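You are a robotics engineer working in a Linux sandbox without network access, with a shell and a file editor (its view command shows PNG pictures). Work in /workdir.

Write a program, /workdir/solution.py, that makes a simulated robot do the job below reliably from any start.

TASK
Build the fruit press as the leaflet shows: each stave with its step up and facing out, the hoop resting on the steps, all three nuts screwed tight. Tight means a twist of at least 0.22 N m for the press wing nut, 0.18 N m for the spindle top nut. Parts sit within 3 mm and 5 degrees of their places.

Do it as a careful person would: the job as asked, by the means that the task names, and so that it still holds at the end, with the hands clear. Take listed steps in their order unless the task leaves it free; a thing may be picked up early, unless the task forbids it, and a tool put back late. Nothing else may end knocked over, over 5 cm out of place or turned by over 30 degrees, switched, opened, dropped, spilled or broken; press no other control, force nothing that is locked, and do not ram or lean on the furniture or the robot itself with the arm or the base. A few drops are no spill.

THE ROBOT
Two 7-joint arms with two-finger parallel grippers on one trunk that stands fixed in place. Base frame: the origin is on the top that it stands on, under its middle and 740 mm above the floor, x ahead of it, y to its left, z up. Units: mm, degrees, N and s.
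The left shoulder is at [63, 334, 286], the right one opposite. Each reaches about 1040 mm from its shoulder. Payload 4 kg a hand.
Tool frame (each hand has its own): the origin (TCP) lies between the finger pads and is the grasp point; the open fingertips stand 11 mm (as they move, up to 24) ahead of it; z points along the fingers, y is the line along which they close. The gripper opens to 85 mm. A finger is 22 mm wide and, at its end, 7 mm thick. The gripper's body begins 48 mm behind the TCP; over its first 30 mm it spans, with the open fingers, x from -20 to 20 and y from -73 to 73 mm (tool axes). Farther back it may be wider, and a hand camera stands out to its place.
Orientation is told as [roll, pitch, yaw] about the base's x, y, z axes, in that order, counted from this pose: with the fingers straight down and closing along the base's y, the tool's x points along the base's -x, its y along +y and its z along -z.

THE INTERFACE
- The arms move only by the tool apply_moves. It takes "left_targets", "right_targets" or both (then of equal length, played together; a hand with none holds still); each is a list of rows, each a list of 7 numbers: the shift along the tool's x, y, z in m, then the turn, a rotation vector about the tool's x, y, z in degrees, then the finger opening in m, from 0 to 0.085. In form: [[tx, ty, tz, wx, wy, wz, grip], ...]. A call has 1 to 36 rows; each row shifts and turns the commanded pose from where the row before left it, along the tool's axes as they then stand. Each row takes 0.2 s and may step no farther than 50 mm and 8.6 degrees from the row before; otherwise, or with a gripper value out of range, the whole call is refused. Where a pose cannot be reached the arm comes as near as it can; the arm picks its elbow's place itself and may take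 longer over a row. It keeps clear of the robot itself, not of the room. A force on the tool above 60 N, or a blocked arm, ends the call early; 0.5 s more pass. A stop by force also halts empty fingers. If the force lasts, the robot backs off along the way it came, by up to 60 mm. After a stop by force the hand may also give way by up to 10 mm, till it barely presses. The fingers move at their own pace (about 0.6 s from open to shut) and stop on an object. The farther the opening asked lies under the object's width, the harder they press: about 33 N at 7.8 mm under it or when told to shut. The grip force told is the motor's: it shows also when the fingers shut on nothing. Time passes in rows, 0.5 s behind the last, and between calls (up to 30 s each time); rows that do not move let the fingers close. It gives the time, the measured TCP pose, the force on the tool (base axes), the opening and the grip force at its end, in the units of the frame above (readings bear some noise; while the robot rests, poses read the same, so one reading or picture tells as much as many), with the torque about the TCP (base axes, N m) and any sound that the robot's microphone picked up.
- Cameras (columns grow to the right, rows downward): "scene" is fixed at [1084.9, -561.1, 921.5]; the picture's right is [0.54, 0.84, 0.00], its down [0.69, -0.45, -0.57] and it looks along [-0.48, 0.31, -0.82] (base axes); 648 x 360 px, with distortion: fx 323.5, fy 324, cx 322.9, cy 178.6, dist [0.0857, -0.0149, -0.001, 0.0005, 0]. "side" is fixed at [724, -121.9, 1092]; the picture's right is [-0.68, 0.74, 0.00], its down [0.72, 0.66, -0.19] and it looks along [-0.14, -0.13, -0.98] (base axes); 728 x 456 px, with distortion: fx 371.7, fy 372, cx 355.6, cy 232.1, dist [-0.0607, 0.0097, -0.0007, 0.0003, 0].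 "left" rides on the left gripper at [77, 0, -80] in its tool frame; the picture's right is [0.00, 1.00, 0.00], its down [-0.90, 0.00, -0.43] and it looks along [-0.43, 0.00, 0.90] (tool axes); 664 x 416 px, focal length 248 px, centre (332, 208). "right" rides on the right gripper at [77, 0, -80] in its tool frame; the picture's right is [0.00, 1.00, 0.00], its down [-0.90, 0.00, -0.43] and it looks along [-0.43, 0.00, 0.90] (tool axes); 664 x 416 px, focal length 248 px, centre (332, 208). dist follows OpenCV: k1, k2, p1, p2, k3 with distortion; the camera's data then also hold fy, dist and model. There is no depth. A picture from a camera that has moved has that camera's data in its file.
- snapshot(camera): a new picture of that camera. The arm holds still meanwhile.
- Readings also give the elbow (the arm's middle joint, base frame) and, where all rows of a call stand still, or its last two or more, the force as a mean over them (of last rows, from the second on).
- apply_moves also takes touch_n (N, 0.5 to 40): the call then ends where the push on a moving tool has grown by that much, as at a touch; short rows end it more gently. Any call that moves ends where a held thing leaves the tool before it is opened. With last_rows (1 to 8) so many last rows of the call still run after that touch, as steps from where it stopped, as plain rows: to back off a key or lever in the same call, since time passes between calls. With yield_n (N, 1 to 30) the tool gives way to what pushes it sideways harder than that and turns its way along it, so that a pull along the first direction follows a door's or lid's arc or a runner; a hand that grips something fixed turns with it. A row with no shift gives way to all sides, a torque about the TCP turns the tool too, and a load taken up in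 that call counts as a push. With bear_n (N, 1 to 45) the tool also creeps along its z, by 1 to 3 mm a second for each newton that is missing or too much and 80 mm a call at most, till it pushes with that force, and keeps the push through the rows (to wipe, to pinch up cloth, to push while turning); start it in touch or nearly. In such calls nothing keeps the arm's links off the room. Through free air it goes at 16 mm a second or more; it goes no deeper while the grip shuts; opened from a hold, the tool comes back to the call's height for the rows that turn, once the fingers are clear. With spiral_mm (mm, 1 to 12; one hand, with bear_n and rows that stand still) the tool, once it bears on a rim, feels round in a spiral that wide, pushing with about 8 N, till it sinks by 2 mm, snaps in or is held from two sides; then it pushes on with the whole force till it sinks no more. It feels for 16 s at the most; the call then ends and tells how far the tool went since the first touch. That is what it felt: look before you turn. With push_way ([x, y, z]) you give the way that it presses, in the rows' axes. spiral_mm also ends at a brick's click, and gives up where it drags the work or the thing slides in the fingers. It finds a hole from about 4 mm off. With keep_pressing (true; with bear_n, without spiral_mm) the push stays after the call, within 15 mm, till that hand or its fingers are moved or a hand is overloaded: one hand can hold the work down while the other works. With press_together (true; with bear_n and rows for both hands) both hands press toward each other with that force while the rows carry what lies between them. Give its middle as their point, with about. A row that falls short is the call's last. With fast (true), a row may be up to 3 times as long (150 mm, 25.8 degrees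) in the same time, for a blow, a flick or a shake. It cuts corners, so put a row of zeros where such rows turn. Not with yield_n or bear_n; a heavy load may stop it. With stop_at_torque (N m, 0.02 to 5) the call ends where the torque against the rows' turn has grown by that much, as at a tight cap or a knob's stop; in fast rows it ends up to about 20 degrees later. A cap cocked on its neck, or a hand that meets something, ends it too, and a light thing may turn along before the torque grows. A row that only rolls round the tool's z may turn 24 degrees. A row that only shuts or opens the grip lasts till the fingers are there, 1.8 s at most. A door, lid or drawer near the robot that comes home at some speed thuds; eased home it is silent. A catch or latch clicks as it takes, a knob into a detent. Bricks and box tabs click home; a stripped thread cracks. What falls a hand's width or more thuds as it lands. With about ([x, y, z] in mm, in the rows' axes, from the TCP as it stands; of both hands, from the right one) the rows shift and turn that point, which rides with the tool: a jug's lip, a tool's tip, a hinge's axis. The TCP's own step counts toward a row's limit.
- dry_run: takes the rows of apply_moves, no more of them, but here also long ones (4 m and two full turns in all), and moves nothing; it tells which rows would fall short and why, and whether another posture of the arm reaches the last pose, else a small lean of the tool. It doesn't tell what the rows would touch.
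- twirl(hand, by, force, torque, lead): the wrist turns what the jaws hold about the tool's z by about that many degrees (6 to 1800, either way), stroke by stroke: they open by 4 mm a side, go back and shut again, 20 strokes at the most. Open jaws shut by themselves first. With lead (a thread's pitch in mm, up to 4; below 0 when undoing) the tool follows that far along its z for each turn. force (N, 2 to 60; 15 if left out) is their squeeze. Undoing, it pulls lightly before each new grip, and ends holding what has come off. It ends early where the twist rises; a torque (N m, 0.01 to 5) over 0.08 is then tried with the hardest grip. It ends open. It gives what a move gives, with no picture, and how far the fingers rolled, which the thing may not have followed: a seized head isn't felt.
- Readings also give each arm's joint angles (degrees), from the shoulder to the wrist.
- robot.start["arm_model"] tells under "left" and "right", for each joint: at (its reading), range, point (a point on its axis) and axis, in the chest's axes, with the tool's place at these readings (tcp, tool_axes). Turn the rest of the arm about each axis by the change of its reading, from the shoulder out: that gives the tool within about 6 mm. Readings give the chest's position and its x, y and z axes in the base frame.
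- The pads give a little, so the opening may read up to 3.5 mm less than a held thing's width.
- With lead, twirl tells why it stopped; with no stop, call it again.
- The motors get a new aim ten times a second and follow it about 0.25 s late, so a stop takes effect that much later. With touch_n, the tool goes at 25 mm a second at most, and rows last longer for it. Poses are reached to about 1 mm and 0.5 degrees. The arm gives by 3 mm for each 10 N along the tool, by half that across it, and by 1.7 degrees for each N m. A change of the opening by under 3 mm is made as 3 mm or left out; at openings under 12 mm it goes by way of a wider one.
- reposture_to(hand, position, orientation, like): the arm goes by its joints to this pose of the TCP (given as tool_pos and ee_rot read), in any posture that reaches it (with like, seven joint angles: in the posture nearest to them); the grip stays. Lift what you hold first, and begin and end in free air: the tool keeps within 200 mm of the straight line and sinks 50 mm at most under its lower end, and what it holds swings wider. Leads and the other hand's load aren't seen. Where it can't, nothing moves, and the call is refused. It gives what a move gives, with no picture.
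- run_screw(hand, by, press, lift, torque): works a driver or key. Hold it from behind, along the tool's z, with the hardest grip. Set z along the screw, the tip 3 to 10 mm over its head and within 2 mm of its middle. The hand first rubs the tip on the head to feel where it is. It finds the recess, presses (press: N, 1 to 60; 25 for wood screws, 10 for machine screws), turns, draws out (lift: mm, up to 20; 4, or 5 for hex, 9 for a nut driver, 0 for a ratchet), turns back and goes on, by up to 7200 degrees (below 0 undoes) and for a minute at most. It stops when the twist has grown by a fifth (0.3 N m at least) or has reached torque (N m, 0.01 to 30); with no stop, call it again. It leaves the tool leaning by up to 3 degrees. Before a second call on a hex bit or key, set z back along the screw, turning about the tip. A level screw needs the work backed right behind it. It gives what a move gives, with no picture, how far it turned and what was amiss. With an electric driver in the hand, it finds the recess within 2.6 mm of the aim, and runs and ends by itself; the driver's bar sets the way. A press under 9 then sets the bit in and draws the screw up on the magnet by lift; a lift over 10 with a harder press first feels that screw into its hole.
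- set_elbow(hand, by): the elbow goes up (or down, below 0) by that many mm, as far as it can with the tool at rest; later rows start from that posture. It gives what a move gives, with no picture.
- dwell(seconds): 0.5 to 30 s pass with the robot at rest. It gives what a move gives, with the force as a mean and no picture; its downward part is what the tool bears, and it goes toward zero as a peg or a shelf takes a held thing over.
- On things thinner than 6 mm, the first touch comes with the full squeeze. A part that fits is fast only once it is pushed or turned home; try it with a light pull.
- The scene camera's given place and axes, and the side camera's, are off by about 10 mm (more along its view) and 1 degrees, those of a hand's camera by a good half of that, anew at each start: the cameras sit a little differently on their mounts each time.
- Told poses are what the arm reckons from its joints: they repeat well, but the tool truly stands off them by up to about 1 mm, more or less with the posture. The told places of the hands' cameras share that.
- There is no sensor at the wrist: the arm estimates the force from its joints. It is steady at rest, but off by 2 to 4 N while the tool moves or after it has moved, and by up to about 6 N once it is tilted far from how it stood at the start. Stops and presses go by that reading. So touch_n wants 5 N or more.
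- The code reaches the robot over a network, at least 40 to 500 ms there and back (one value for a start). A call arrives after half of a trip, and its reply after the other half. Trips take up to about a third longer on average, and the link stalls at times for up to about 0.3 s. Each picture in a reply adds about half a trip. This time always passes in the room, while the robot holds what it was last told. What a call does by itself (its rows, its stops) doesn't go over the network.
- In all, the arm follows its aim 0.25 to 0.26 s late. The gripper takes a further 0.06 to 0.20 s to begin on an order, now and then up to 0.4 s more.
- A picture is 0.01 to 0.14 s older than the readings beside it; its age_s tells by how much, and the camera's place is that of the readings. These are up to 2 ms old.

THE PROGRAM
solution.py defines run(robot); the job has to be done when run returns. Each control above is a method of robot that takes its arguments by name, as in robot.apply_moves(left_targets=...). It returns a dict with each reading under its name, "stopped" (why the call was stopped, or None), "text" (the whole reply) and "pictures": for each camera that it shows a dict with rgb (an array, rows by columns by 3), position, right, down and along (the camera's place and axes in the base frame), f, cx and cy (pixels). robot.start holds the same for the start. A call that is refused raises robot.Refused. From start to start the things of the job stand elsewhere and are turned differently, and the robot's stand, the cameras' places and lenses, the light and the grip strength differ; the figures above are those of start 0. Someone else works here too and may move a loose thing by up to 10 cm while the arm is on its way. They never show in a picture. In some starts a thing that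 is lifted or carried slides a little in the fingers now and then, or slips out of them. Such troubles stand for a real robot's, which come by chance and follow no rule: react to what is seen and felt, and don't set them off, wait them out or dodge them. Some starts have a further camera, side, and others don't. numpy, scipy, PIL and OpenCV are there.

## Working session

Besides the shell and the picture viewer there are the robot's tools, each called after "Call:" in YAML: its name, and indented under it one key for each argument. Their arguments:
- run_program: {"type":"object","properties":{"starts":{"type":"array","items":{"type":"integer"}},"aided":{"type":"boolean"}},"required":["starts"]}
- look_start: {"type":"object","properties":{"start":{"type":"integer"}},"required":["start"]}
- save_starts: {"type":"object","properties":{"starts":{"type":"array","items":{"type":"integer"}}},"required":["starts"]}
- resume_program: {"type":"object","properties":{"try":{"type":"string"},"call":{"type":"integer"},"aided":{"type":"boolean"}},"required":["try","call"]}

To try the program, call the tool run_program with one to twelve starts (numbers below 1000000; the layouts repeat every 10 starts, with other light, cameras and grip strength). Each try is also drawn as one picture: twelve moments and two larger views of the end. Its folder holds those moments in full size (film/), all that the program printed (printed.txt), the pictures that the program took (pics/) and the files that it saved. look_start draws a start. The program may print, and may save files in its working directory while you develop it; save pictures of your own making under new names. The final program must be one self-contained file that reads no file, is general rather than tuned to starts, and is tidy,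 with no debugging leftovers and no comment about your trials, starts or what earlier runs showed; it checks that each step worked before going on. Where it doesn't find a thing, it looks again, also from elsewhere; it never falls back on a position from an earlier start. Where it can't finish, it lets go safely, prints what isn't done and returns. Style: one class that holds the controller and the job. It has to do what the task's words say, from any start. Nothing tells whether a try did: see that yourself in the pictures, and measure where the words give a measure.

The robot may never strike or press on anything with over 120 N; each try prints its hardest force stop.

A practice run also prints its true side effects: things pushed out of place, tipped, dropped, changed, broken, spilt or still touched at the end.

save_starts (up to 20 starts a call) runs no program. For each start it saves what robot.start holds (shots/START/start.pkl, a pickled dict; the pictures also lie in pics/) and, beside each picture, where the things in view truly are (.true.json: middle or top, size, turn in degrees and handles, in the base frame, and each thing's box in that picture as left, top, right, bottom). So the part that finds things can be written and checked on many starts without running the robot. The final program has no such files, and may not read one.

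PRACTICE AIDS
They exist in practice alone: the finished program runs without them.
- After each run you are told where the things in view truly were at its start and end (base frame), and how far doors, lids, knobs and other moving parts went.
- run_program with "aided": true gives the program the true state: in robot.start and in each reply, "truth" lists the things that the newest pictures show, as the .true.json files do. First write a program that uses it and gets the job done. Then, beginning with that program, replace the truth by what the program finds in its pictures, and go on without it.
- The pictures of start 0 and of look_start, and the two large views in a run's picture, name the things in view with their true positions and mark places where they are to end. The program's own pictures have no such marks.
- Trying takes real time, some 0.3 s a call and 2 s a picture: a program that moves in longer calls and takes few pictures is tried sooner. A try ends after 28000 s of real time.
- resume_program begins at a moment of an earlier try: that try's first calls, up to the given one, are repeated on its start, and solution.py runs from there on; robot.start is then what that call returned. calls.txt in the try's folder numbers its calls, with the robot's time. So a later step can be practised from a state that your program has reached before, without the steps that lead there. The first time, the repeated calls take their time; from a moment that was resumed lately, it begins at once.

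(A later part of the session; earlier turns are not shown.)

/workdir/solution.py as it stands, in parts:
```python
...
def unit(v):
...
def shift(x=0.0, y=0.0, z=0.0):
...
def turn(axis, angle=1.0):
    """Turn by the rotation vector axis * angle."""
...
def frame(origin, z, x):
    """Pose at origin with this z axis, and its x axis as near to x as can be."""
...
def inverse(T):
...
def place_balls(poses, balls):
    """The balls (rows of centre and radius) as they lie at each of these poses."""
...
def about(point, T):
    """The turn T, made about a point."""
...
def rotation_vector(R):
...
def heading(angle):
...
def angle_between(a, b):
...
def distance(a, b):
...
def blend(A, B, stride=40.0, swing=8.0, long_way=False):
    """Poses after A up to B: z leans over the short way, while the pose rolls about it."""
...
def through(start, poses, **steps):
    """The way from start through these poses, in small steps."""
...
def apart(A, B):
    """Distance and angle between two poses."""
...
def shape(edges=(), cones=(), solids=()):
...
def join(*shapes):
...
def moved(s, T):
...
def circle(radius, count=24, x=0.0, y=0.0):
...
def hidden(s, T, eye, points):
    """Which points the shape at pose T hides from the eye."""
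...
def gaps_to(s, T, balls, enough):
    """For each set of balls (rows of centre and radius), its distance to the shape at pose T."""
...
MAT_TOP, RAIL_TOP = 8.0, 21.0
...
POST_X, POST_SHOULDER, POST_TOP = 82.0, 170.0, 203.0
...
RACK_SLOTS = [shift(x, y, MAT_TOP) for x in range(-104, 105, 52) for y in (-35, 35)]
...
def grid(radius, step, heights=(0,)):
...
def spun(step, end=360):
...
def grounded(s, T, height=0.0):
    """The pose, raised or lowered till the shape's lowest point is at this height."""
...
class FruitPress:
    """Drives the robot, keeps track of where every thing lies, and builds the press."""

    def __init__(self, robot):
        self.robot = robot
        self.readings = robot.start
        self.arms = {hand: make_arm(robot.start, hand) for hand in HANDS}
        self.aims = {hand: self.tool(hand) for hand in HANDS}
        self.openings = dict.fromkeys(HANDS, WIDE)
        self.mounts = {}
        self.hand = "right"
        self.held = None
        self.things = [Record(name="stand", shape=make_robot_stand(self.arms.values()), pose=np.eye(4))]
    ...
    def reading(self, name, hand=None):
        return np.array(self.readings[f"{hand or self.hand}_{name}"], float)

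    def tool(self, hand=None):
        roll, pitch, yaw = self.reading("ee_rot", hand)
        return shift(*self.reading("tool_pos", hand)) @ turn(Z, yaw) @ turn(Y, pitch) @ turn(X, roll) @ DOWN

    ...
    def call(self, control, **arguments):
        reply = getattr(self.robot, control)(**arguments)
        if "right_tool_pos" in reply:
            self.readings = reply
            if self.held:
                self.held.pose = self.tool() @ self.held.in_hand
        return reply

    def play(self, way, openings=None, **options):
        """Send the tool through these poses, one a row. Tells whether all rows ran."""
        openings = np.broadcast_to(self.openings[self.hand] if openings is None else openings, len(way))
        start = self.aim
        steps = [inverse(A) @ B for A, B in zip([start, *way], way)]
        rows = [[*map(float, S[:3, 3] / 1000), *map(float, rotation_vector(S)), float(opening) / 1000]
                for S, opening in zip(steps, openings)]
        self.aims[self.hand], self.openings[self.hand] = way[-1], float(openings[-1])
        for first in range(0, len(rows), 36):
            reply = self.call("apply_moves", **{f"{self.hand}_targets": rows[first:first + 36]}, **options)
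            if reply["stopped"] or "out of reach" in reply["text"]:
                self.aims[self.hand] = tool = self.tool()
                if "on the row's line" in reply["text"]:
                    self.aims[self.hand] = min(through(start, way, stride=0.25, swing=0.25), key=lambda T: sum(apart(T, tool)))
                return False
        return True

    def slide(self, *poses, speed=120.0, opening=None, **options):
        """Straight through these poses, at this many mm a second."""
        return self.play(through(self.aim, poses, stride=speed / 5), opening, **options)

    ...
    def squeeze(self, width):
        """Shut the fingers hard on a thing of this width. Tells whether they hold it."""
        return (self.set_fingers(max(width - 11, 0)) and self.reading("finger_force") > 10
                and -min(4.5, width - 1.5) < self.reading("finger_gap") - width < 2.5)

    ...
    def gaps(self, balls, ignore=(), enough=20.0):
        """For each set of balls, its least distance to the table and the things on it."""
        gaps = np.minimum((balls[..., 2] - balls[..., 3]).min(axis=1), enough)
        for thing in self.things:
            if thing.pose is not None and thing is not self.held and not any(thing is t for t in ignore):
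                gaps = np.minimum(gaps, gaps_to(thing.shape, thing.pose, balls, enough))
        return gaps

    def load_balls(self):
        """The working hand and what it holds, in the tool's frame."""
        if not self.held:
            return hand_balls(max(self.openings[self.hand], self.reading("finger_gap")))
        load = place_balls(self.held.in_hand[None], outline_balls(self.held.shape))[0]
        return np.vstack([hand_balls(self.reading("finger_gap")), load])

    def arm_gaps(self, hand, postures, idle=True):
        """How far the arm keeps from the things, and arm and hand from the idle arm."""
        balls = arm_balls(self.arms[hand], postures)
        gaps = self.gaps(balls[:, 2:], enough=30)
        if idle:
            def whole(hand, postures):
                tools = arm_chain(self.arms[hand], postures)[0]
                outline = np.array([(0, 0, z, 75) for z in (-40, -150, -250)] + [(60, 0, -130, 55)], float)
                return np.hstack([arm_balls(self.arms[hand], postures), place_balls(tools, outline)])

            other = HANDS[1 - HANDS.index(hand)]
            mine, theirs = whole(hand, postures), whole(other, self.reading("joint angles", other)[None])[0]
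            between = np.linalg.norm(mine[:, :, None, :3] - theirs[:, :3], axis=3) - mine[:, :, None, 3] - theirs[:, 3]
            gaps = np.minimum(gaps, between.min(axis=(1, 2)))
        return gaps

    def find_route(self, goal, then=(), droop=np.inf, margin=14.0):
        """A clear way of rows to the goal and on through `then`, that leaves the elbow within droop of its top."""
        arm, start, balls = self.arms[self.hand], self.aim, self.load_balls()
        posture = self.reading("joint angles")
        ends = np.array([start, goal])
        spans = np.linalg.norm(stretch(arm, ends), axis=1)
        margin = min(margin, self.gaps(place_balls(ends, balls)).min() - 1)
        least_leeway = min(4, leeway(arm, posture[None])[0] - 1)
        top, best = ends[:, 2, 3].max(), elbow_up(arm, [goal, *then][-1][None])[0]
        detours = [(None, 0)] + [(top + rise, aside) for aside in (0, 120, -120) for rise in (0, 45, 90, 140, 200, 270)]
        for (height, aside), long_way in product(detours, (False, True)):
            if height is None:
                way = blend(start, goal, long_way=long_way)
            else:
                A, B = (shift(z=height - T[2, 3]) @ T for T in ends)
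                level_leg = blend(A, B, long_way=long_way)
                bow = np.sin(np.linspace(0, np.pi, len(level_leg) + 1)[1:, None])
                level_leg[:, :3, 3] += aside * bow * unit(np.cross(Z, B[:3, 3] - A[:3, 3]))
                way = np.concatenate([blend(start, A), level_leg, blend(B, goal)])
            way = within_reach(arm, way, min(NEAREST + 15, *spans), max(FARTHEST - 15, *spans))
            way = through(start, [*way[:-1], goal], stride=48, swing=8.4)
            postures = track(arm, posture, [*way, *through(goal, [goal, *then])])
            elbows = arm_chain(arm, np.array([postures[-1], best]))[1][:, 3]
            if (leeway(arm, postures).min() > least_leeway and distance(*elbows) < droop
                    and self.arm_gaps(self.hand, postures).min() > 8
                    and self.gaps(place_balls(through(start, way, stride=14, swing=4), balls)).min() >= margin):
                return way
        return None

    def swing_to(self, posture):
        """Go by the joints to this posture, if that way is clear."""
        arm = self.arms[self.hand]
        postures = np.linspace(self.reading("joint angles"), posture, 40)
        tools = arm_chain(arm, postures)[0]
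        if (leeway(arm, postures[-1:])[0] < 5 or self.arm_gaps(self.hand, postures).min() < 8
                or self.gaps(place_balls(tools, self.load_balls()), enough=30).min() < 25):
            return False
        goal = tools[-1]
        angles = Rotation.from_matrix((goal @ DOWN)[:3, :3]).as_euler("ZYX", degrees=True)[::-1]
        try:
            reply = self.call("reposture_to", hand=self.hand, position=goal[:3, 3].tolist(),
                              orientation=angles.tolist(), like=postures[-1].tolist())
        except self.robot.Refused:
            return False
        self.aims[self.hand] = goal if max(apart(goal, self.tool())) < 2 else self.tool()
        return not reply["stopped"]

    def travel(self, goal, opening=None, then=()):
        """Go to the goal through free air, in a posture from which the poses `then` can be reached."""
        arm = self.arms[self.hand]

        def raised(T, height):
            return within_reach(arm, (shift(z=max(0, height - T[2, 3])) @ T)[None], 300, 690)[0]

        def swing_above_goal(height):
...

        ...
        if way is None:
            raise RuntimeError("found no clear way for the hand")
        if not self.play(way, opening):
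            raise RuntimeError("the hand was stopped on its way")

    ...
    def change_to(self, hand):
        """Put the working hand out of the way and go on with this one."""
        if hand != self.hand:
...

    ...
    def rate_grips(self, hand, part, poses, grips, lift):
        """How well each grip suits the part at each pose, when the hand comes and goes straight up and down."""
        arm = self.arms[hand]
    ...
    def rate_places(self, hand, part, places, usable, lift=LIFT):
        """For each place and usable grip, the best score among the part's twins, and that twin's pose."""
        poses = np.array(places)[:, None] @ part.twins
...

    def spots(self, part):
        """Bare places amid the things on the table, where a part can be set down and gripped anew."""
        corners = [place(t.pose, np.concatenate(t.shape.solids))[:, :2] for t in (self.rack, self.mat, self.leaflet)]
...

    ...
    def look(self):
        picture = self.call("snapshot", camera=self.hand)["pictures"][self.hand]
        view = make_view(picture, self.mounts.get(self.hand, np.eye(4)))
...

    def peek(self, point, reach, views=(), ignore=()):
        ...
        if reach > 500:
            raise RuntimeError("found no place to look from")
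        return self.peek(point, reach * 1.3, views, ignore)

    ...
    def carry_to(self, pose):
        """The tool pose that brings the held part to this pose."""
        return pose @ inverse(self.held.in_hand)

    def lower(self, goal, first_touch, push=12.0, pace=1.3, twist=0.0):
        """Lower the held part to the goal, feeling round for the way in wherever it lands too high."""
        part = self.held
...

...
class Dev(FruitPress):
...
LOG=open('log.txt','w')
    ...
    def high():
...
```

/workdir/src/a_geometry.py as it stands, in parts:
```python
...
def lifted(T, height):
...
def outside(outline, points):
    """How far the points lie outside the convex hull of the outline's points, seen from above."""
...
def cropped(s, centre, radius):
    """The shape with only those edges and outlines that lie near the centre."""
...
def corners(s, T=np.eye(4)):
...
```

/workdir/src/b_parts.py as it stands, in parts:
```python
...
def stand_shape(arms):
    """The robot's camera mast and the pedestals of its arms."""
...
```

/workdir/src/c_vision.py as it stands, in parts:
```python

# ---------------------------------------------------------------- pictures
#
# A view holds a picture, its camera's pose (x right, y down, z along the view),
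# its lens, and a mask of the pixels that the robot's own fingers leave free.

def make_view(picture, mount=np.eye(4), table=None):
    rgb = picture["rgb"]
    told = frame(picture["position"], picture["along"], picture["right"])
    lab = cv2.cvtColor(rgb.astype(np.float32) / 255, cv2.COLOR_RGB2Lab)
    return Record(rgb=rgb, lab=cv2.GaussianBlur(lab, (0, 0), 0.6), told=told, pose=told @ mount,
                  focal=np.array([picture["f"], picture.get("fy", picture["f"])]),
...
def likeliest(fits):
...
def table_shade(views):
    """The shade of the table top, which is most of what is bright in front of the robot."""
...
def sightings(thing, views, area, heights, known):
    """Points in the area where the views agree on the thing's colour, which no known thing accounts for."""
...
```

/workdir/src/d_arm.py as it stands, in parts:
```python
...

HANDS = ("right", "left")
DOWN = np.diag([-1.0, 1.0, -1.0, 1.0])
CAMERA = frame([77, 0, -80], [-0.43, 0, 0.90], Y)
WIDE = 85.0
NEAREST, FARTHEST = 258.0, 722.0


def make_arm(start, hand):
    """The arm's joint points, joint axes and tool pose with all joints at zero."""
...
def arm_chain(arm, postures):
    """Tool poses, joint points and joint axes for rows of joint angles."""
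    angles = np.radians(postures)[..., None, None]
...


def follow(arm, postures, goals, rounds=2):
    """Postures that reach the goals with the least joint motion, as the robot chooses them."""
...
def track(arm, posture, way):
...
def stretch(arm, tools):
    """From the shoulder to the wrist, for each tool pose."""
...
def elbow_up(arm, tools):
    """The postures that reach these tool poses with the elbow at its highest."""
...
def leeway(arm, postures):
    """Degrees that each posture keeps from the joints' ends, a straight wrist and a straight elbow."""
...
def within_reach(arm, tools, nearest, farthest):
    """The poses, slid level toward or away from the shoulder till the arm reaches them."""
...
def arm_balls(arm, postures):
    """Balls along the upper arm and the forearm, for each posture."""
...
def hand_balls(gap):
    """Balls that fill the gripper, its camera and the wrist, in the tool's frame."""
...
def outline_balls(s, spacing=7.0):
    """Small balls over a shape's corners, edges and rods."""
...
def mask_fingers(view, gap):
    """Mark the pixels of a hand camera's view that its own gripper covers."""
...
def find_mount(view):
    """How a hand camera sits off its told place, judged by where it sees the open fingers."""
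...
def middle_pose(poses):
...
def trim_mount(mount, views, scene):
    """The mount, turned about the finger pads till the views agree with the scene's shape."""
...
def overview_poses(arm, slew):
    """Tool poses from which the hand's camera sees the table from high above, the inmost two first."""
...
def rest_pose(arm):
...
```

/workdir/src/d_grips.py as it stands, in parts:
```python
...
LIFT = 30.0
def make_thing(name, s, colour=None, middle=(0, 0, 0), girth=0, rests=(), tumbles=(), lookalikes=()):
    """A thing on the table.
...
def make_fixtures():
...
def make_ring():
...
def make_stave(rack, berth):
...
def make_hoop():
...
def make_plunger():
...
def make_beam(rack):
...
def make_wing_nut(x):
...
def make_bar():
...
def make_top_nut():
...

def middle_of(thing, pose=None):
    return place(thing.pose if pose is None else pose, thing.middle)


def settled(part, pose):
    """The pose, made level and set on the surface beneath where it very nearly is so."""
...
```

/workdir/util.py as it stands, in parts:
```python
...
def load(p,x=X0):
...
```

```bash
cd /workdir && sed -i '1s/^$/\n/' src/c_vision.py && cat > src/e_control.py <<'E'


# ---------------------------------------------------------------- the controller and the job

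class FruitPress:
    """Drives the robot, keeps track of where every thing lies, and builds the press.

    A step that goes wrong raises RuntimeError, after which the part is looked for and tried again.
    """

    def __init__(self, robot):
        self.robot = robot
        self.readings = robot.start
        self.arms = {hand: make_arm(robot.start, hand) for hand in HANDS}
        self.aims = {hand: self.tool(hand) for hand in HANDS}
        self.openings = dict.fromkeys(HANDS, WIDE)
        self.mounts = {hand: find_mount(make_view(robot.start["pictures"][hand])) for hand in HANDS}
        self.tables = {}
        self.hand, self.held, self.floor = "right", None, 0.0
        self.base, self.rack, self.mat, self.leaflet = self.fixtures = make_fixtures()
        self.ring = make_ring()
        self.staves = [make_stave(self.rack, berth) for berth in RACK_SLOTS]
        self.upper_parts = [make_hoop(), make_plunger(), make_beam(self.rack), make_wing_nut(-POST_X),
                            make_wing_nut(POST_X), make_bar(), make_top_nut()]
        self.parts = [self.ring, *self.staves, *self.upper_parts]
        stand = make_thing("robot", stand_shape(self.arms.values()))
        stand.pose = np.eye(4)
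        self.things = [stand, *self.fixtures, *self.parts]

    # ------------------------------------------------------------ readings and plain moves

    def reading(self, name, hand=None):
        return np.array(self.readings[f"{hand or self.hand}_{name}"], float)

    def tool(self, hand=None):
        roll, pitch, yaw = self.reading("ee_rot", hand)
        return shift(*self.reading("tool_pos", hand)) @ turn(Z, yaw) @ turn(Y, pitch) @ turn(X, roll) @ DOWN

    @property
    def aim(self):
        return self.aims[self.hand]

    @property
    def arm(self):
        return self.arms[self.hand]

    def call(self, control, **arguments):
        try:
            reply = getattr(self.robot, control)(**arguments)
        except self.robot.Refused as refusal:
            raise RuntimeError(f"the robot refused: {refusal}") from refusal
        if "right_tool_pos" in reply:
            self.readings = reply
            if self.held:
                self.held.pose = self.tool() @ self.held.in_hand
        return reply

    def play(self, way, openings=None, **options):
        """Send the tool through these poses, one a row. Tells whether all rows ran."""
        openings = np.broadcast_to(self.openings[self.hand] if openings is None else openings, len(way))
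        start = self.aim
        steps = [inverse(A) @ B for A, B in zip([start, *way], way)]
        rows = [[*map(float, S[:3, 3] / 1000), *map(float, rotation_vector(S)), float(opening) / 1000]
                for S, opening in zip(steps, openings)]
        for first in range(0, len(rows), 36):
            reply = self.call("apply_moves", **{f"{self.hand}_targets": rows[first:first + 36]}, **options)
            last = min(first + 36, len(rows)) - 1
            self.aims[self.hand], self.openings[self.hand] = way[last], float(openings[last])
            if reply["stopped"] or "out of reach" in reply["text"]:
                self.aims[self.hand] = tool = self.tool()
                if "on the row's line" in reply["text"]:
                    line = through(start, way, stride=0.25, angle=0.25)
                    self.aims[self.hand] = min(line, key=lambda T: sum(apart(T, tool)))
                return False
        return True

    def slide(self, *poses, speed=120.0, **options):
        """Straight through these poses, at this many mm a second."""
        return self.play(through(self.aim, poses, stride=speed / 5), **options)

    def rise(self, height):
        return self.slide(within_reach(self.arm, lifted(self.aim, height)[None], NEAREST, FARTHEST)[0])

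    def set_fingers(self, opening):
        return self.play([self.aim], opening)

    def squeeze(self, width):
        """Shut the fingers hard on a thing of this width. Tells whether they hold it."""
        return self.set_fingers(max(width - 11, 0)) and self.gripping(width)

    def gripping(self, width):
        return self.reading("finger_force") > 10 and -min(4.5, width - 1.5) < self.reading("finger_gap") - width < 2.5

    # ------------------------------------------------------------ keeping clear

    def gaps(self, balls, ignore=(), enough=20.0):
        """For each set of balls, its least distance to the table and the things on it."""
        gaps = np.minimum((balls[..., 2] - balls[..., 3]).min(axis=1) - self.floor, enough)
        for thing in self.things:
            if thing.pose is not None and not any(thing is t for t in (self.held, *ignore)):
                gaps = np.minimum(gaps, gaps_to(thing.shape, thing.pose, balls, enough))
        return gaps

    def load_balls(self):
        """The working hand and what it holds, in the tool's frame."""
        balls = hand_balls(self.reading("finger_gap"))
        if self.held:
            balls = np.vstack([balls, place_balls(self.held.in_hand[None], outline_balls(self.held.shape))[0]])
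        return balls

    def arm_gaps(self, hand, postures, idle=True):
        """How far the arm keeps from the things, and arm and hand from the idle arm."""
        def arm_and_hand(arm, postures):
            outline = np.array([(0, 0, z, 75) for z in (-40, -150, -250)] + [(60, 0, -130, 55)], float)
            return np.hstack([arm_balls(arm, postures), place_balls(arm_chain(arm, postures)[0], outline)])

        gaps = self.gaps(arm_balls(self.arms[hand], postures)[:, 2:], enough=30)
        if idle:
            mine = arm_and_hand(self.arms[hand], postures)[:, :, None]
            theirs = arm_and_hand(self.arms[OTHER[hand]], self.reading("joint angles", OTHER[hand])[None])[0]
            between = np.linalg.norm(mine[..., :3] - theirs[:, :3], axis=3) - mine[..., 3] - theirs[:, 3]
            gaps = np.minimum(gaps, between.min(axis=(1, 2)))
        return gaps

    def find_route(self, goal, then=(), droop=np.inf):
        """A clear way of rows to the goal and on through `then`, that leaves the elbow within droop of its top."""
        def clear(way):
            poses = through(start, way, stride=14, angle=4)
            away = (np.linalg.norm(poses[:, None, :2, 3] - ends[:, :2, 3], axis=2)
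                    + 60 * np.linalg.norm(poses[:, None, :3, :3] - ends[:, :3, :3], axis=(2, 3)))
            return (self.gaps(place_balls(poses, balls)) >= np.minimum(margins + 0.2 * away, 14).min(axis=1)).all()

        arm, start, balls, posture = self.arm, self.aim, self.load_balls(), self.reading("joint angles")
        ends = np.array([start, goal])
        spans = np.linalg.norm(stretch(arm, ends), axis=1)
        margins = np.clip(self.gaps(place_balls(ends, balls)) - 1.5, (-np.inf, -1), 8)
        least_leeway = min(4, leeway(arm, posture[None])[0] - 1)
        top, best = ends[:, 2, 3].max(), elbow_up(arm, [goal, *then][-1][None])[0]
        detours = [(top + rise, aside) for aside in (0, 120, -120) for rise in (0, 45, 90, 140, 200, 270)]
        for (height, aside), long_way in product([(None, 0), *detours], (False, True)):
            if height is None:
                way = blend(start, goal, long_way=long_way)
            else:
                A, B = (lifted(T, height - T[2, 3]) for T in ends)
                level_leg = blend(A, B, long_way=long_way)
                bow = np.sin(np.linspace(0, np.pi, len(level_leg) + 1)[1:, None])
                level_leg[:, :3, 3] += aside * bow * unit(np.cross(Z, B[:3, 3] - A[:3, 3]))
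                way = np.concatenate([blend(start, A), level_leg, blend(B, goal)])
            way = within_reach(arm, way, min(NEAREST + 15, *spans), max(FARTHEST - 15, *spans))
            way = through(start, [*way[:-1], goal], stride=48, angle=8.4)
            postures = track(arm, posture, [*way, *through(goal, [goal, *then])])
            elbows = arm_chain(arm, np.array([postures[-1], best]))[1][:, 3]
            if (leeway(arm, postures).min() > least_leeway and distance(*elbows) < droop
                    and self.arm_gaps(self.hand, postures).min() > 8 and clear(way)):
                return way
        return None

    def swing_to(self, posture):
        """Go by the joints to this posture, if that way is clear."""
        postures = np.linspace(self.reading("joint angles"), posture, 40)
        tools = arm_chain(self.arm, postures)[0]
        if (leeway(self.arm, postures[-1:])[0] < 5 or self.arm_gaps(self.hand, postures).min() < 8
                or self.gaps(place_balls(tools, self.load_balls()), enough=30).min() < 25):
            return False
        goal = tools[-1]
        angles = Rotation.from_matrix((goal @ DOWN)[:3, :3]).as_euler("ZYX", degrees=True)[::-1]
        try:
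            reply = self.call("reposture_to", hand=self.hand, position=goal[:3, 3].tolist(),
                              orientation=angles.tolist(), like=posture.tolist())
        except RuntimeError:
            return False
        self.aims[self.hand] = goal if max(apart(goal, self.tool())) < 2 else self.tool()
        if reply["stopped"]:
            raise RuntimeError("the arm was stopped on its way")
        return True

    def raised(self, pose, height):
        """The pose, raised to this height at least and well within the arm's reach."""
        return within_reach(self.arm, lifted(pose, max(0, height - pose[2, 3]))[None], 300, 690)[0]

    def travel(self, goal, opening=None, then=()):
        """Go to the goal through free air, in a posture from which the poses `then` can be reached."""
        def swing_above_goal(height):
            last, *back = [*then[::-1], goal, self.raised(goal, height)]
            return self.swing_to(track(self.arm, elbow_up(self.arm, last[None])[0], through(last, back))[-1])

        if max(apart(self.aim, self.tool())) > 3:
            self.aims[self.hand] = self.tool()
        if opening is not None and opening < self.openings[self.hand]:
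            self.set_fingers(opening)
        way = self.find_route(goal, then, droop=120)
        for height in (150, 250, 340, 420):
            if way is None and not any(swing_above_goal(h) for h in (180, 260, 340, 420)):
                up = self.find_route(self.raised(self.aim, height))
                if up is not None and not self.play(up):
                    raise RuntimeError("the hand was stopped on its way")
            if way is None:
                way = self.find_route(goal, then, droop=height + 20)
        if way is None:
            raise RuntimeError("found no clear way for the hand")
        if not self.play(way):
            raise RuntimeError("the hand was stopped on its way")
        if opening is not None and opening > self.openings[self.hand]:
            self.set_fingers(opening)

    def change_to(self, hand):
        """Put the working hand out of the way and go on with this one."""
        if hand != self.hand:
            self.travel(rest_pose(self.arm))
            self.hand = hand

    # ------------------------------------------------------------ keeping track of the things

    def riders(self, thing):
        return [rider for rider in self.parts if rider.carrier is thing]

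    def loaded(self, thing):
        """The shape of the thing and all that rides on it."""
        riders = [moved(rider.shape, rider.berth) for rider in self.riders(thing)]
        return join(thing.shape, *riders) if riders else thing.shape

    def set_pose(self, thing, pose):
        thing.pose = pose
        if thing.carrier:
            thing.berth = inverse(thing.carrier.pose) @ pose
        for rider in self.riders(thing):
            rider.pose = None if pose is None else pose @ rider.berth

    def known(self, thing):
        """All else whose place is known."""
        return [t for t in self.things if t.pose is not None and t is not thing and t.carrier is not thing]

    def others(self, thing):
        return [(t.shape, t.pose) for t in self.known(thing)]

    def outline(self, things, margin):
        """Points that ring these things at this distance, seen from above."""
        points = np.vstack([corners(thing.shape, thing.pose)[:, :2] for thing in things])
        return (points[ConvexHull(points).vertices, None] + circle(margin, 8)).reshape(-1, 2)

    def refit(self, thing, views, spread, reaches=(5, 3, 2, 1.5), axes=None):
        """Bring the thing's pose in line with these views. Tells whether they show it there."""
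        result = fit(self.loaded(thing), thing.pose, views, spread, reaches, self.others(thing), axes)
        if result.share > SEEN:
            self.set_pose(thing, result.pose)
        return result.share > SEEN

    # ------------------------------------------------------------ looking and finding

    def look(self):
        picture = self.call("snapshot", camera=self.hand)["pictures"][self.hand]
        view = make_view(picture, self.mounts[self.hand], self.tables.get(self.hand))
        mask_fingers(view, self.reading("finger_gap"))
        return view

    def viewpoints(self, hand, point, eyes, views):
        """Tool poses that put the hand's camera at these eyes, each with its merit, the best first."""
        arm = self.arms[hand]
        tools = np.array([frame(eye, point - eye, heading(a)) for eye in eyes for a in range(0, 360, 30)])
        tools = tools @ turn(X, -6) @ inverse(CAMERA)
        spans = np.linalg.norm(stretch(arm, tools), axis=1)
        tools = tools[(tools[:, 2, 2] < -0.45) & (spans > NEAREST + 10) & (spans < FARTHEST)]
        if not len(tools):
            return []
        postures = elbow_up(arm, tools)
        sides = unit((tools @ CAMERA)[:, :3, 3] - point)
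        merit = 40 * sides[:, 2] - 0.06 * np.abs(postures - self.reading("joint angles", hand)).sum(axis=1)
        for view in views:
            merit -= 60 * np.maximum(0.6 - np.linalg.norm(sides - unit(view.pose[:3, 3] - point), axis=1), 0)
        clear = ((leeway(arm, postures) > 12) & (self.arm_gaps(hand, postures, hand == self.hand) > 20)
                 & (self.gaps(place_balls(tools, hand_balls(WIDE)), enough=30) > 25))
        return [Record(hand=hand, pose=tools[i], merit=merit[i] - (0 if hand == self.hand else 25))
                for i in sorted(np.nonzero(clear)[0], key=lambda i: -merit[i])[:3]]

    def peek(self, thing, point, reach, views=()):
        """Look at this point of the thing from about this far, and from another side than these views did."""
        sides = np.array([turn(heading(a), slant)[:3, 2] for a in range(0, 360, 30) for slant in (8, 22, 36, 50)])
        for eyes in (point + factor * reach * sides for factor in (1, 1.3, 1.7, 2.2)):
            for s, T in self.others(thing):
                free = [not hidden(s, T, eye, point[None])[0] for eye in eyes]
                eyes = eyes[free] if sum(free) > 3 else eyes
            places = [place for hand in HANDS for place in self.viewpoints(hand, point, eyes, views)]
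            for place in sorted(places, key=lambda place: -place.merit):
                try:
                    self.change_to(place.hand)
                    self.travel(place.pose, WIDE)
                    return self.look()
                except RuntimeError as setback:
                    print(f"Looking from elsewhere: {setback}.")
        raise RuntimeError("found no place to look from")

    def two_views(self, thing, point, reach):
        first = self.peek(thing, point, reach)
        return [first, self.peek(thing, point, reach, [first])]

    def overview(self, count, slew):
        """Pictures from high above, taken clear of whatever may stand on the table."""
        self.travel(self.raised(self.aim, 400))
        self.floor, views = UNSEEN_HEIGHT, []
        try:
            for pose in overview_poses(self.arm, slew)[:count]:
                try:
                    self.travel(pose, None if self.held else WIDE)
                    views.append(self.look())
                except RuntimeError as setback:
                    print(f"Leaving out a picture: {setback}.")
        finally:
            self.floor = 0.0
        if not views:
            raise RuntimeError("got no picture of the table")
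        return views

    def find_fixtures(self, views):
        """Find the base, the rack, the mat and the leaflet, unless they still are where they were."""
        lost = [thing for thing in self.fixtures if thing.pose is None
                or fit(self.loaded(thing), thing.pose, views, (2, 2, 0, 0, 0, 1), (3, 2, 1.5)).share < FOUND]
        last_poses = [thing.pose for thing in lost]
        for thing in lost:
            self.set_pose(thing, None)
        for thing, last_pose in zip(lost, last_poses):
            area = circle(650, x=500) if self.base.pose is None else self.outline([self.base], 450)
            known = [t for t in self.known(thing) if t is not self.held]
            fits = [match(thing, self.loaded(thing), point, thing.rests, views, self.others(thing))
                    for point in sightings(thing, views, area, thing.middle[2:], known)[:3]]
            self.set_pose(thing, likeliest(fits).pose if fits and likeliest(fits).share > SEEN else last_pose)

    def find_parts(self, views):
        """Get leads to all the parts that lie loose."""
        loose = [part for part in self.parts if not part.carrier and part is not self.held]
        for part in loose:
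            part.pose, part.sure = None, False
        area = self.outline([self.base, self.rack, self.mat], 170)
        for part in loose:
            heights = part.middle[2] + np.array([4, 16])
            fits = [match(part, part.shape, point, part.rests, views, self.others(part))
                    for point in sightings(part, views, area, heights, self.known(part))[:4]]
            part.leads = [settled(part, result.pose) for result in sorted(fits, key=lambda result: -result.share)]
            part.pose = part.leads[0] if fits and likeliest(fits).share > SEEN else None

    def calibrate(self, views):
        """Settle how each hand's camera sits and what the table looks like to it, and find the fixtures."""
        def remount(hand, mount):
            self.mounts[hand] = mount
            for view in views[hand]:
                view.pose, view.table = view.told @ mount, self.tables[hand]

        for hand in HANDS:
            self.tables[hand] = table_shade(views[hand])
            remount(hand, middle_pose([self.mounts[hand], *map(find_mount, views[hand])]))
        self.find_fixtures(views["right"] + views["left"])
        landmarks = [thing for thing in (self.base, self.rack) if thing.pose is not None]
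        for hand in HANDS * 2 if landmarks else ():
            for thing in landmarks:
                self.refit(thing, views["right"] + views["left"], (3, 3, 0, 0, 0, 1), (3, 2, 1.5))
            scene = join(*[moved(self.loaded(thing), thing.pose) for thing in landmarks])
            remount(hand, trim_mount(self.mounts[hand], views[hand], scene))

    def first_survey(self):
        """Raise both hands, look over the table with each, and find all the things."""
        for self.hand in HANDS:
            self.travel(self.raised(self.aim, 400))
        views = {"left": self.overview(2, 0)}
        self.change_to("right")
        views["right"] = self.overview(6, 0)
        self.calibrate(views)
        views = views["right"] + views["left"]
        for slew in (15, -15, None):
            missing = [thing.name for thing in self.fixtures if thing.pose is None]
            if not missing:
                return self.find_parts(views)
            if slew:
                views = self.overview(6, slew)
                self.find_fixtures(views)
        raise RuntimeError(f"cannot find the {' and the '.join(missing)}")

    def survey(self, slew=0.0, closer=False):
        """Look over the table again."""
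        views = self.overview(6, slew)
        self.find_fixtures(views)
        if closer:
            for thing in (self.rack, self.base, self.mat):
                views += self.two_views(thing, middle_of(thing), 300)
        self.find_parts(views)

    def examine(self, part, lead, again=True):
        """Look closely for the part at or near the lead. Tells whether it is there."""
        def best_match(point, *fits):
            for turns in (part.rests, part.tumbles):
                fits += (match(part, part.shape, point, turns, views, self.others(part)),)
                if likeliest(fits).share > 0.5 and part.girth > 20:
                    break
            return likeliest(fits)

        part.carrier, part.pose, point = None, lead, middle_of(part, lead)
        views = self.two_views(part, point, min(115 + 2 * np.ptp(corners(part.shape), axis=0).max() / 2, 260))
        best = best_match(point, fit(part.shape, lead, views, (3, 3, 2, 5, 5, 5), others=self.others(part)))
        if best.share < 0.45:
            heights = part.middle[2] + np.array([4, 16, 30])
            points = sightings(part, views, circle(130, 24, *point[:2]), heights, self.known(part))
            best = likeliest([best, *map(best_match, points[:2])])
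        if again and best.share > SEEN and distance(middle_of(part, best.pose), point) > 25:
            return self.examine(part, settled(part, best.pose), False)
        part.sure = best.share > FOUND
        part.pose = settled(part, best.pose) if part.sure else None
        return part.sure

    def locate(self, part):
        """Follow the leads to the part, and get new ones while it is not found."""
        for slew, closer in ((0, False), (15, True), (None, False)):
            while part.leads:
                if self.examine(part, part.leads.pop(0)):
                    part.leads = []
                    return
            if slew is not None:
                self.survey(slew, closer)
                part.leads = [part.pose] if part.carrier else part.leads
        raise RuntimeError("it is nowhere to be seen")

    # ------------------------------------------------------------ choosing grips

    def rate_grips(self, hand, part, poses, grips, lift):
        """How well each grip suits the part at each pose, when the hand comes and goes straight up and down."""
        arm = self.arms[hand]
        tools = (poses[:, None] @ np.array([grip.pose for grip in grips])).reshape(-1, 4, 4)
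        which_pose, which_grip = np.divmod(np.arange(len(tools)), len(grips))
        tilts = np.degrees(np.arccos(np.clip(-tools[:, 2, 2], -1, 1)))
        live = np.nonzero(tilts < 73)[0]
        for height in (0, lift):
            span = np.linalg.norm(stretch(arm, lifted(tools[live], height)), axis=1)
            live = live[(span > NEAREST) & (span < FARTHEST)]
        scores = np.full(len(tools), -np.inf)
        for some in np.array_split(live, len(live) // 3000 + 1) if len(live) else ():
            postures = [elbow_up(arm, tools[some])]
            for height in np.linspace(0, lift, int(lift / 50) + 2)[1:]:
                postures.append(follow(arm, postures[-1], lifted(tools[some], height)))
            free = np.min([leeway(arm, q) for q in postures], axis=0)
            clear = (free > 7) & (self.arm_gaps(hand, postures[0], idle=False) > 15)
            scores[some[clear]] = np.minimum(free[clear], 30) * 0.08
        scores -= np.array([grip.cost for grip in grips])[which_grip] + tilts * 0.025
        room = np.full(len(tools), 5.0)
        for width, opening in {(grip.width, grip.opening) for grip in grips}:
            alike = np.array([(grip.width, grip.opening) == (width, opening) for grip in grips])[which_grip]
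            alike = np.nonzero(alike & (scores > -np.inf))[0]
            shut, closing, wide = (hand_balls(gap) for gap in (width, width + 4, opening))
            rising = [(height, wide, 0.5) for height in np.linspace(0, lift, int(lift / 14) + 2)]
            for some in np.array_split(alike, len(alike) // 1500 + 1):
                for height, balls, from_part in [(0, shut, None), (0, closing, -0.3), *rising]:
                    some = some[room[some] > 1.5]
                    raised = lifted(tools[some], height)
                    if balls is not closing:
                        room[some] = np.minimum(room[some], self.gaps(place_balls(raised, balls), [part], 5))
                    if from_part is not None and height < 60:
                        local = place_balls(inverse(poses)[which_pose[some]] @ raised, balls)
                        room[some[gaps_to(part.shape, np.eye(4), local, 2) < from_part]] = 0
        return np.where(room > 1.5, scores + np.sqrt(np.maximum(room, 0)) * 2 - 4.5, -np.inf).reshape(len(poses), -1)

    def rate_places(self, hand, part, places, usable, lift=LIFT):
        """For each place and usable grip, the best score among the part's twins, and that twin's pose."""
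        poses = np.array(places)[:, None] @ part.twins
        scores = np.full((*poses.shape[:2], len(part.grips)), -np.inf)
        grips = [grip for grip, use in zip(part.grips, usable) if use]
        if grips:
            rated = self.rate_grips(hand, part, poses.reshape(-1, 4, 4), grips, lift)
            scores[..., usable] = rated.reshape(*poses.shape[:2], -1) - (0 if hand == self.hand else 2)
        return Record(scores=scores.max(axis=1), poses=poses[np.arange(len(poses))[:, None], scores.argmax(axis=1)])

    def spots(self, part):
        """Bare places amid the things on the table, where a part can be set down and gripped anew."""
        outline = np.vstack([(0, 0), self.outline([self.rack, self.mat, self.leaflet], 0)])
        points = grid(450, 20) + self.base.pose[:3, 3]
        points = points[outside(outline, points) < -15]
        balls = np.array([[(x, y, z, 0) for z in (4, 60, 120)] for x, y, _ in points])
        room = np.min([gaps_to(s, T, balls, 130) for s, T in self.others(part)], axis=0)
        spans = np.array([np.linalg.norm(points[:, :2] - arm.points[1, :2], axis=1) for arm in self.arms.values()])
        unease = np.maximum(np.abs(spans - 480) - 60, 0)
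        merit = np.where(room > part.radius + 12, room, -np.inf) - np.linalg.norm(points - part.pose[:3, 3], axis=1) / 50
        return points[list({int((merit - 0.4 * u).argmax()) for u in (*unease, unease.max(axis=0))})]

    def stops(self, part):
        """The poses in which the part can be laid by, and what each of them costs."""
        cradles = [self.rack.pose @ T for T in part.cradles]
        cradles = [T for T in cradles if self.gaps(np.array([[(*T[:2, 3], 45, 20)]]), [part, self.rack])[0] > 15]
        places = np.array(cradles + [shift(*spot) @ stand for spot in self.spots(part) for stand in part.stands])
        costs = [angle_between(T[:3, 2], Z) / 8 + (10 if i >= len(cradles) else 0) for i, T in enumerate(places)]
        return places, np.array(costs)

    def plan(self, part):
        """The best move toward the part's seat: straight there, or to a stop on the way for a new grip."""
        def best_move(places, worths, final):
            scores = np.array([picks[hand].scores + places[hand].scores + worths for hand in HANDS])
            h, where, g = np.unravel_index(scores.argmax(), scores.shape)
            return Record(score=scores.max(), hand=HANDS[h], grip=part.grips[g], final=final,
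                          source=picks[HANDS[h]].poses[0, g], target=places[HANDS[h]].poses[where, g])

        def usable(rated):
            scores = rated.scores.max(axis=0)
            ways = np.array([(grip.width, *grip.pose[:3, 2], *grip.pose[:3, 0]) for grip in part.grips]).round(2)
            kinds = np.unique(ways, axis=0, return_inverse=True)[1].ravel()
            return np.array([score > -np.inf and (scores[kinds == kind] > score).sum() < 3
                             for score, kind in zip(scores, kinds)])

        finals = np.array([grip.final for grip in part.grips])
        seats = self.base.pose @ part.seat @ spun(30 if part.torque else 180, 180)
        picks = {hand: self.rate_places(hand, part, [part.pose], finals | True) for hand in HANDS}
        ends = {hand: self.rate_places(hand, part, seats, finals, part.lift) for hand in HANDS}
        move = best_move(ends, 0, True)
        places, costs = self.stops(part) if move.score < -7 else ((), ())
        if len(places):
            onward = np.max([(self.rate_places(hand, part, places, usable(ends[hand])).scores
                              + ends[hand].scores.max(axis=0)).max(axis=1) for hand in HANDS], axis=0)
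            stops = {hand: self.rate_places(hand, part, places, usable(picks[hand])) for hand in HANDS}
            by_stop = best_move(stops, (np.maximum(onward, -20) - costs)[:, None], False)
            move = max(move, by_stop, key=lambda move: move.score)
        if move.score == -np.inf:
            part.sure, part.leads = False, [part.pose]
            raise RuntimeError("no grip brings it to its place")
        return move

    def deal_staves(self):
        """Give each slot the stave that a hand can best bring to it. Returns them in the order of the slots."""
        def scores(stave, lift):
            finals = np.array([grip.final for grip in stave.grips])
            return [self.rate_places(hand, stave, [stave.pose], finals, lift).scores[0] for hand in HANDS]

        picks, sets, seats = [scores(stave, LIFT) for stave in self.staves], [], self.ring.seat @ SLOTS
        for stave, seat in zip(self.staves, seats):
            stave.pose = self.base.pose @ seat
            sets.append(scores(stave, stave.lift))
        self.set_pose(self.rack, self.rack.pose)
        best = (np.array(sets)[:, None] + np.array(picks)).max(axis=(2, 3))
        staves = [self.staves[i] for i in linear_sum_assignment(np.exp(-np.maximum(best, -30) / 2))[1]]
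        for stave, seat in zip(staves, seats):
            stave.seat = seat
        return staves

    # ------------------------------------------------------------ taking, carrying and setting down

    def grasp(self, at, grip):
        """Go down to this tool pose with open fingers and shut them. Tells whether they hold something."""
        arrived = self.slide(lifted(at, LIFT), at, touch_n=10) or distance(self.aim[:3, 3], at[:3, 3]) < 3
        if arrived and self.squeeze(grip.width):
            return True
        self.set_fingers(grip.opening)
        self.rise(45)
        return False

    def fetch(self, part, move):
        """See that the part lies where it should, take it and lift it."""
        grip, part.sure = move.grip, False
        self.change_to(move.hand)
        self.set_pose(part, move.source)
        at = part.pose @ grip.pose
        self.travel(within_reach(self.arm, lifted(at, 55)[None], NEAREST, FARTHEST)[0], grip.opening, then=[at])
        view = self.look()
        if part.carrier and not self.refit(part.carrier, [view], (3, 3, 0, 0, 0, 1)):
            raise RuntimeError("the rack is not where it was seen")
        spin = 0 if len(part.twins) > 10 and abs(part.pose[2, 2]) > 0.9 else 3
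        if not self.refit(part, [view], (3, 3, 0.2, 1, 1, spin), axes=shift(*middle_of(part))):
            raise RuntimeError("it is not where it was seen")
        at, part.leads = part.pose @ grip.pose, [part.pose]
        if not self.grasp(at, grip):
            grip.cost += 2
            raise RuntimeError("the fingers did not get hold of it")
        off = inverse(self.tool()) @ at
        part.in_hand = shift(off[0, 3], 0, off[2, 3]) @ turn(Y, rotation_vector(off)[1]) @ inverse(grip.pose)
        self.held, part.carrier, part.grip, part.source = part, None, grip, part.pose
        if not self.slide(lifted(at, LIFT)):
            raise RuntimeError("it did not come up with the hand")
        self.check_hold(self.look())

    def check_hold(self, view):
        """See how the part lies in the fingers, in which it may have slid."""
        part, tool = self.held, self.tool()
        if not self.gripping(part.grip.width):
            raise RuntimeError("it slipped out of the fingers")
        spread, others = (1, 0.5, 0.4, 1, 2, 1), self.others(part)
        best = fit(part.shape, part.pose, [view], spread, (5, 3, 2, 1.5), others, tool)
        tilted = [tool @ turn(Y, angle) @ part.in_hand for angle in range(-24, 25, 4)]
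        slid = search(part.shape, tilted, grid(14, 1.5)[:, [0, 2, 1]] @ tool[:3, :3].T, [view], 2, spread, others, 3, tool)
        if slid.share > best.share + 0.08:
            best = slid
        if best.share > SEEN:
            part.pose, part.in_hand = best.pose, inverse(tool) @ best.pose

    def carry_to(self, pose):
        """The tool pose that brings the held part to this pose."""
        return pose @ inverse(self.held.in_hand)

    def let_go(self, pose, height):
        """Open the fingers and rise, leaving the part at about this pose."""
        part, self.held = self.held, None
        part.pose, part.leads = pose, [pose]
        self.set_fingers(part.grip.opening)
        self.rise(height)

    def set_down(self, target):
        berth = inverse(self.rack.pose) @ target
        self.travel(self.carry_to(lifted(target, LIFT)), then=[self.carry_to(target)])
        view = self.look()
        self.check_hold(view)
        self.refit(self.rack, [view], (1, 1, 0, 0, 0, 0.3))
        target = self.rack.pose @ berth
        self.slide(self.carry_to(lifted(target, 15)), self.carry_to(lifted(target, -3)), touch_n=6)
        self.let_go(target, 40)

    def recover(self):
        """After a setback, put back what the fingers still hold, or else note where it fell."""
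        part = self.held
        if part and self.gripping(part.grip.width):
            self.rise(LIFT)
            self.set_down(part.source)
        elif part:
            self.let_go(grounded(part.shape, part.pose, MAT_TOP), LIFT)

    # ------------------------------------------------------------ fitting the parts

    def align(self, part):
        """In one picture, see the held part and the press round its seat. Tells whether the press is there."""
        view = self.look()
        self.check_hold(view)
        if not self.refit(self.base, [view], (3, 3, 0, 0, 0, 1), (8, 5, 3, 2, 1.5)):
            return False
        spot = lifted(part.seat, part.first_touch)
        near = cropped(self.loaded(self.base), spot[:3, 3], part.radius + 45)
        result = fit(near, self.base.pose, [view], (1, 1, 0, 0, 0, 0.3), (3, 2, 1.5), self.others(self.base),
                     self.base.pose @ spot)
        if result.share > SEEN:
            self.set_pose(self.base, result.pose)
        return True

    def lower(self, goal):
        """Lower the held part to the goal, feeling round for the way in wherever it lands too high."""
        part = self.held
        tries = [np.zeros(3)] + [1.3 * r * heading(a + 45 * r) for r in (1, 2) for a in range(0, 360, 90 // r)]
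        centre, height, tried = np.zeros(3), part.first_touch, 0
        self.slide(self.carry_to(lifted(goal, height + 3)), speed=60)
        while tried < len(tries) and self.gripping(part.grip.width):
            swivel = about(goal[:3, 3], turn(Z, (0, 1, -1)[tried % 3] * (2.5 if part.name == "bar" else 0)))
            below = shift(*centre + tries[tried]) @ swivel @ goal
            self.slide(self.carry_to(lifted(below, height + 2.5)), self.carry_to(lifted(below, -2)), touch_n=12)
            reached = part.pose[2, 3] - goal[2, 3]
            if reached < 4:
                return True
            if reached < height - 1.5:
                centre, tried = (part.pose - goal)[:3, 3] * (1, 1, 0), 0
            else:
                tried += 1
            height = min(height, reached)
            self.slide(lifted(self.aim, 2.5))
        return False

    def land(self, goal):
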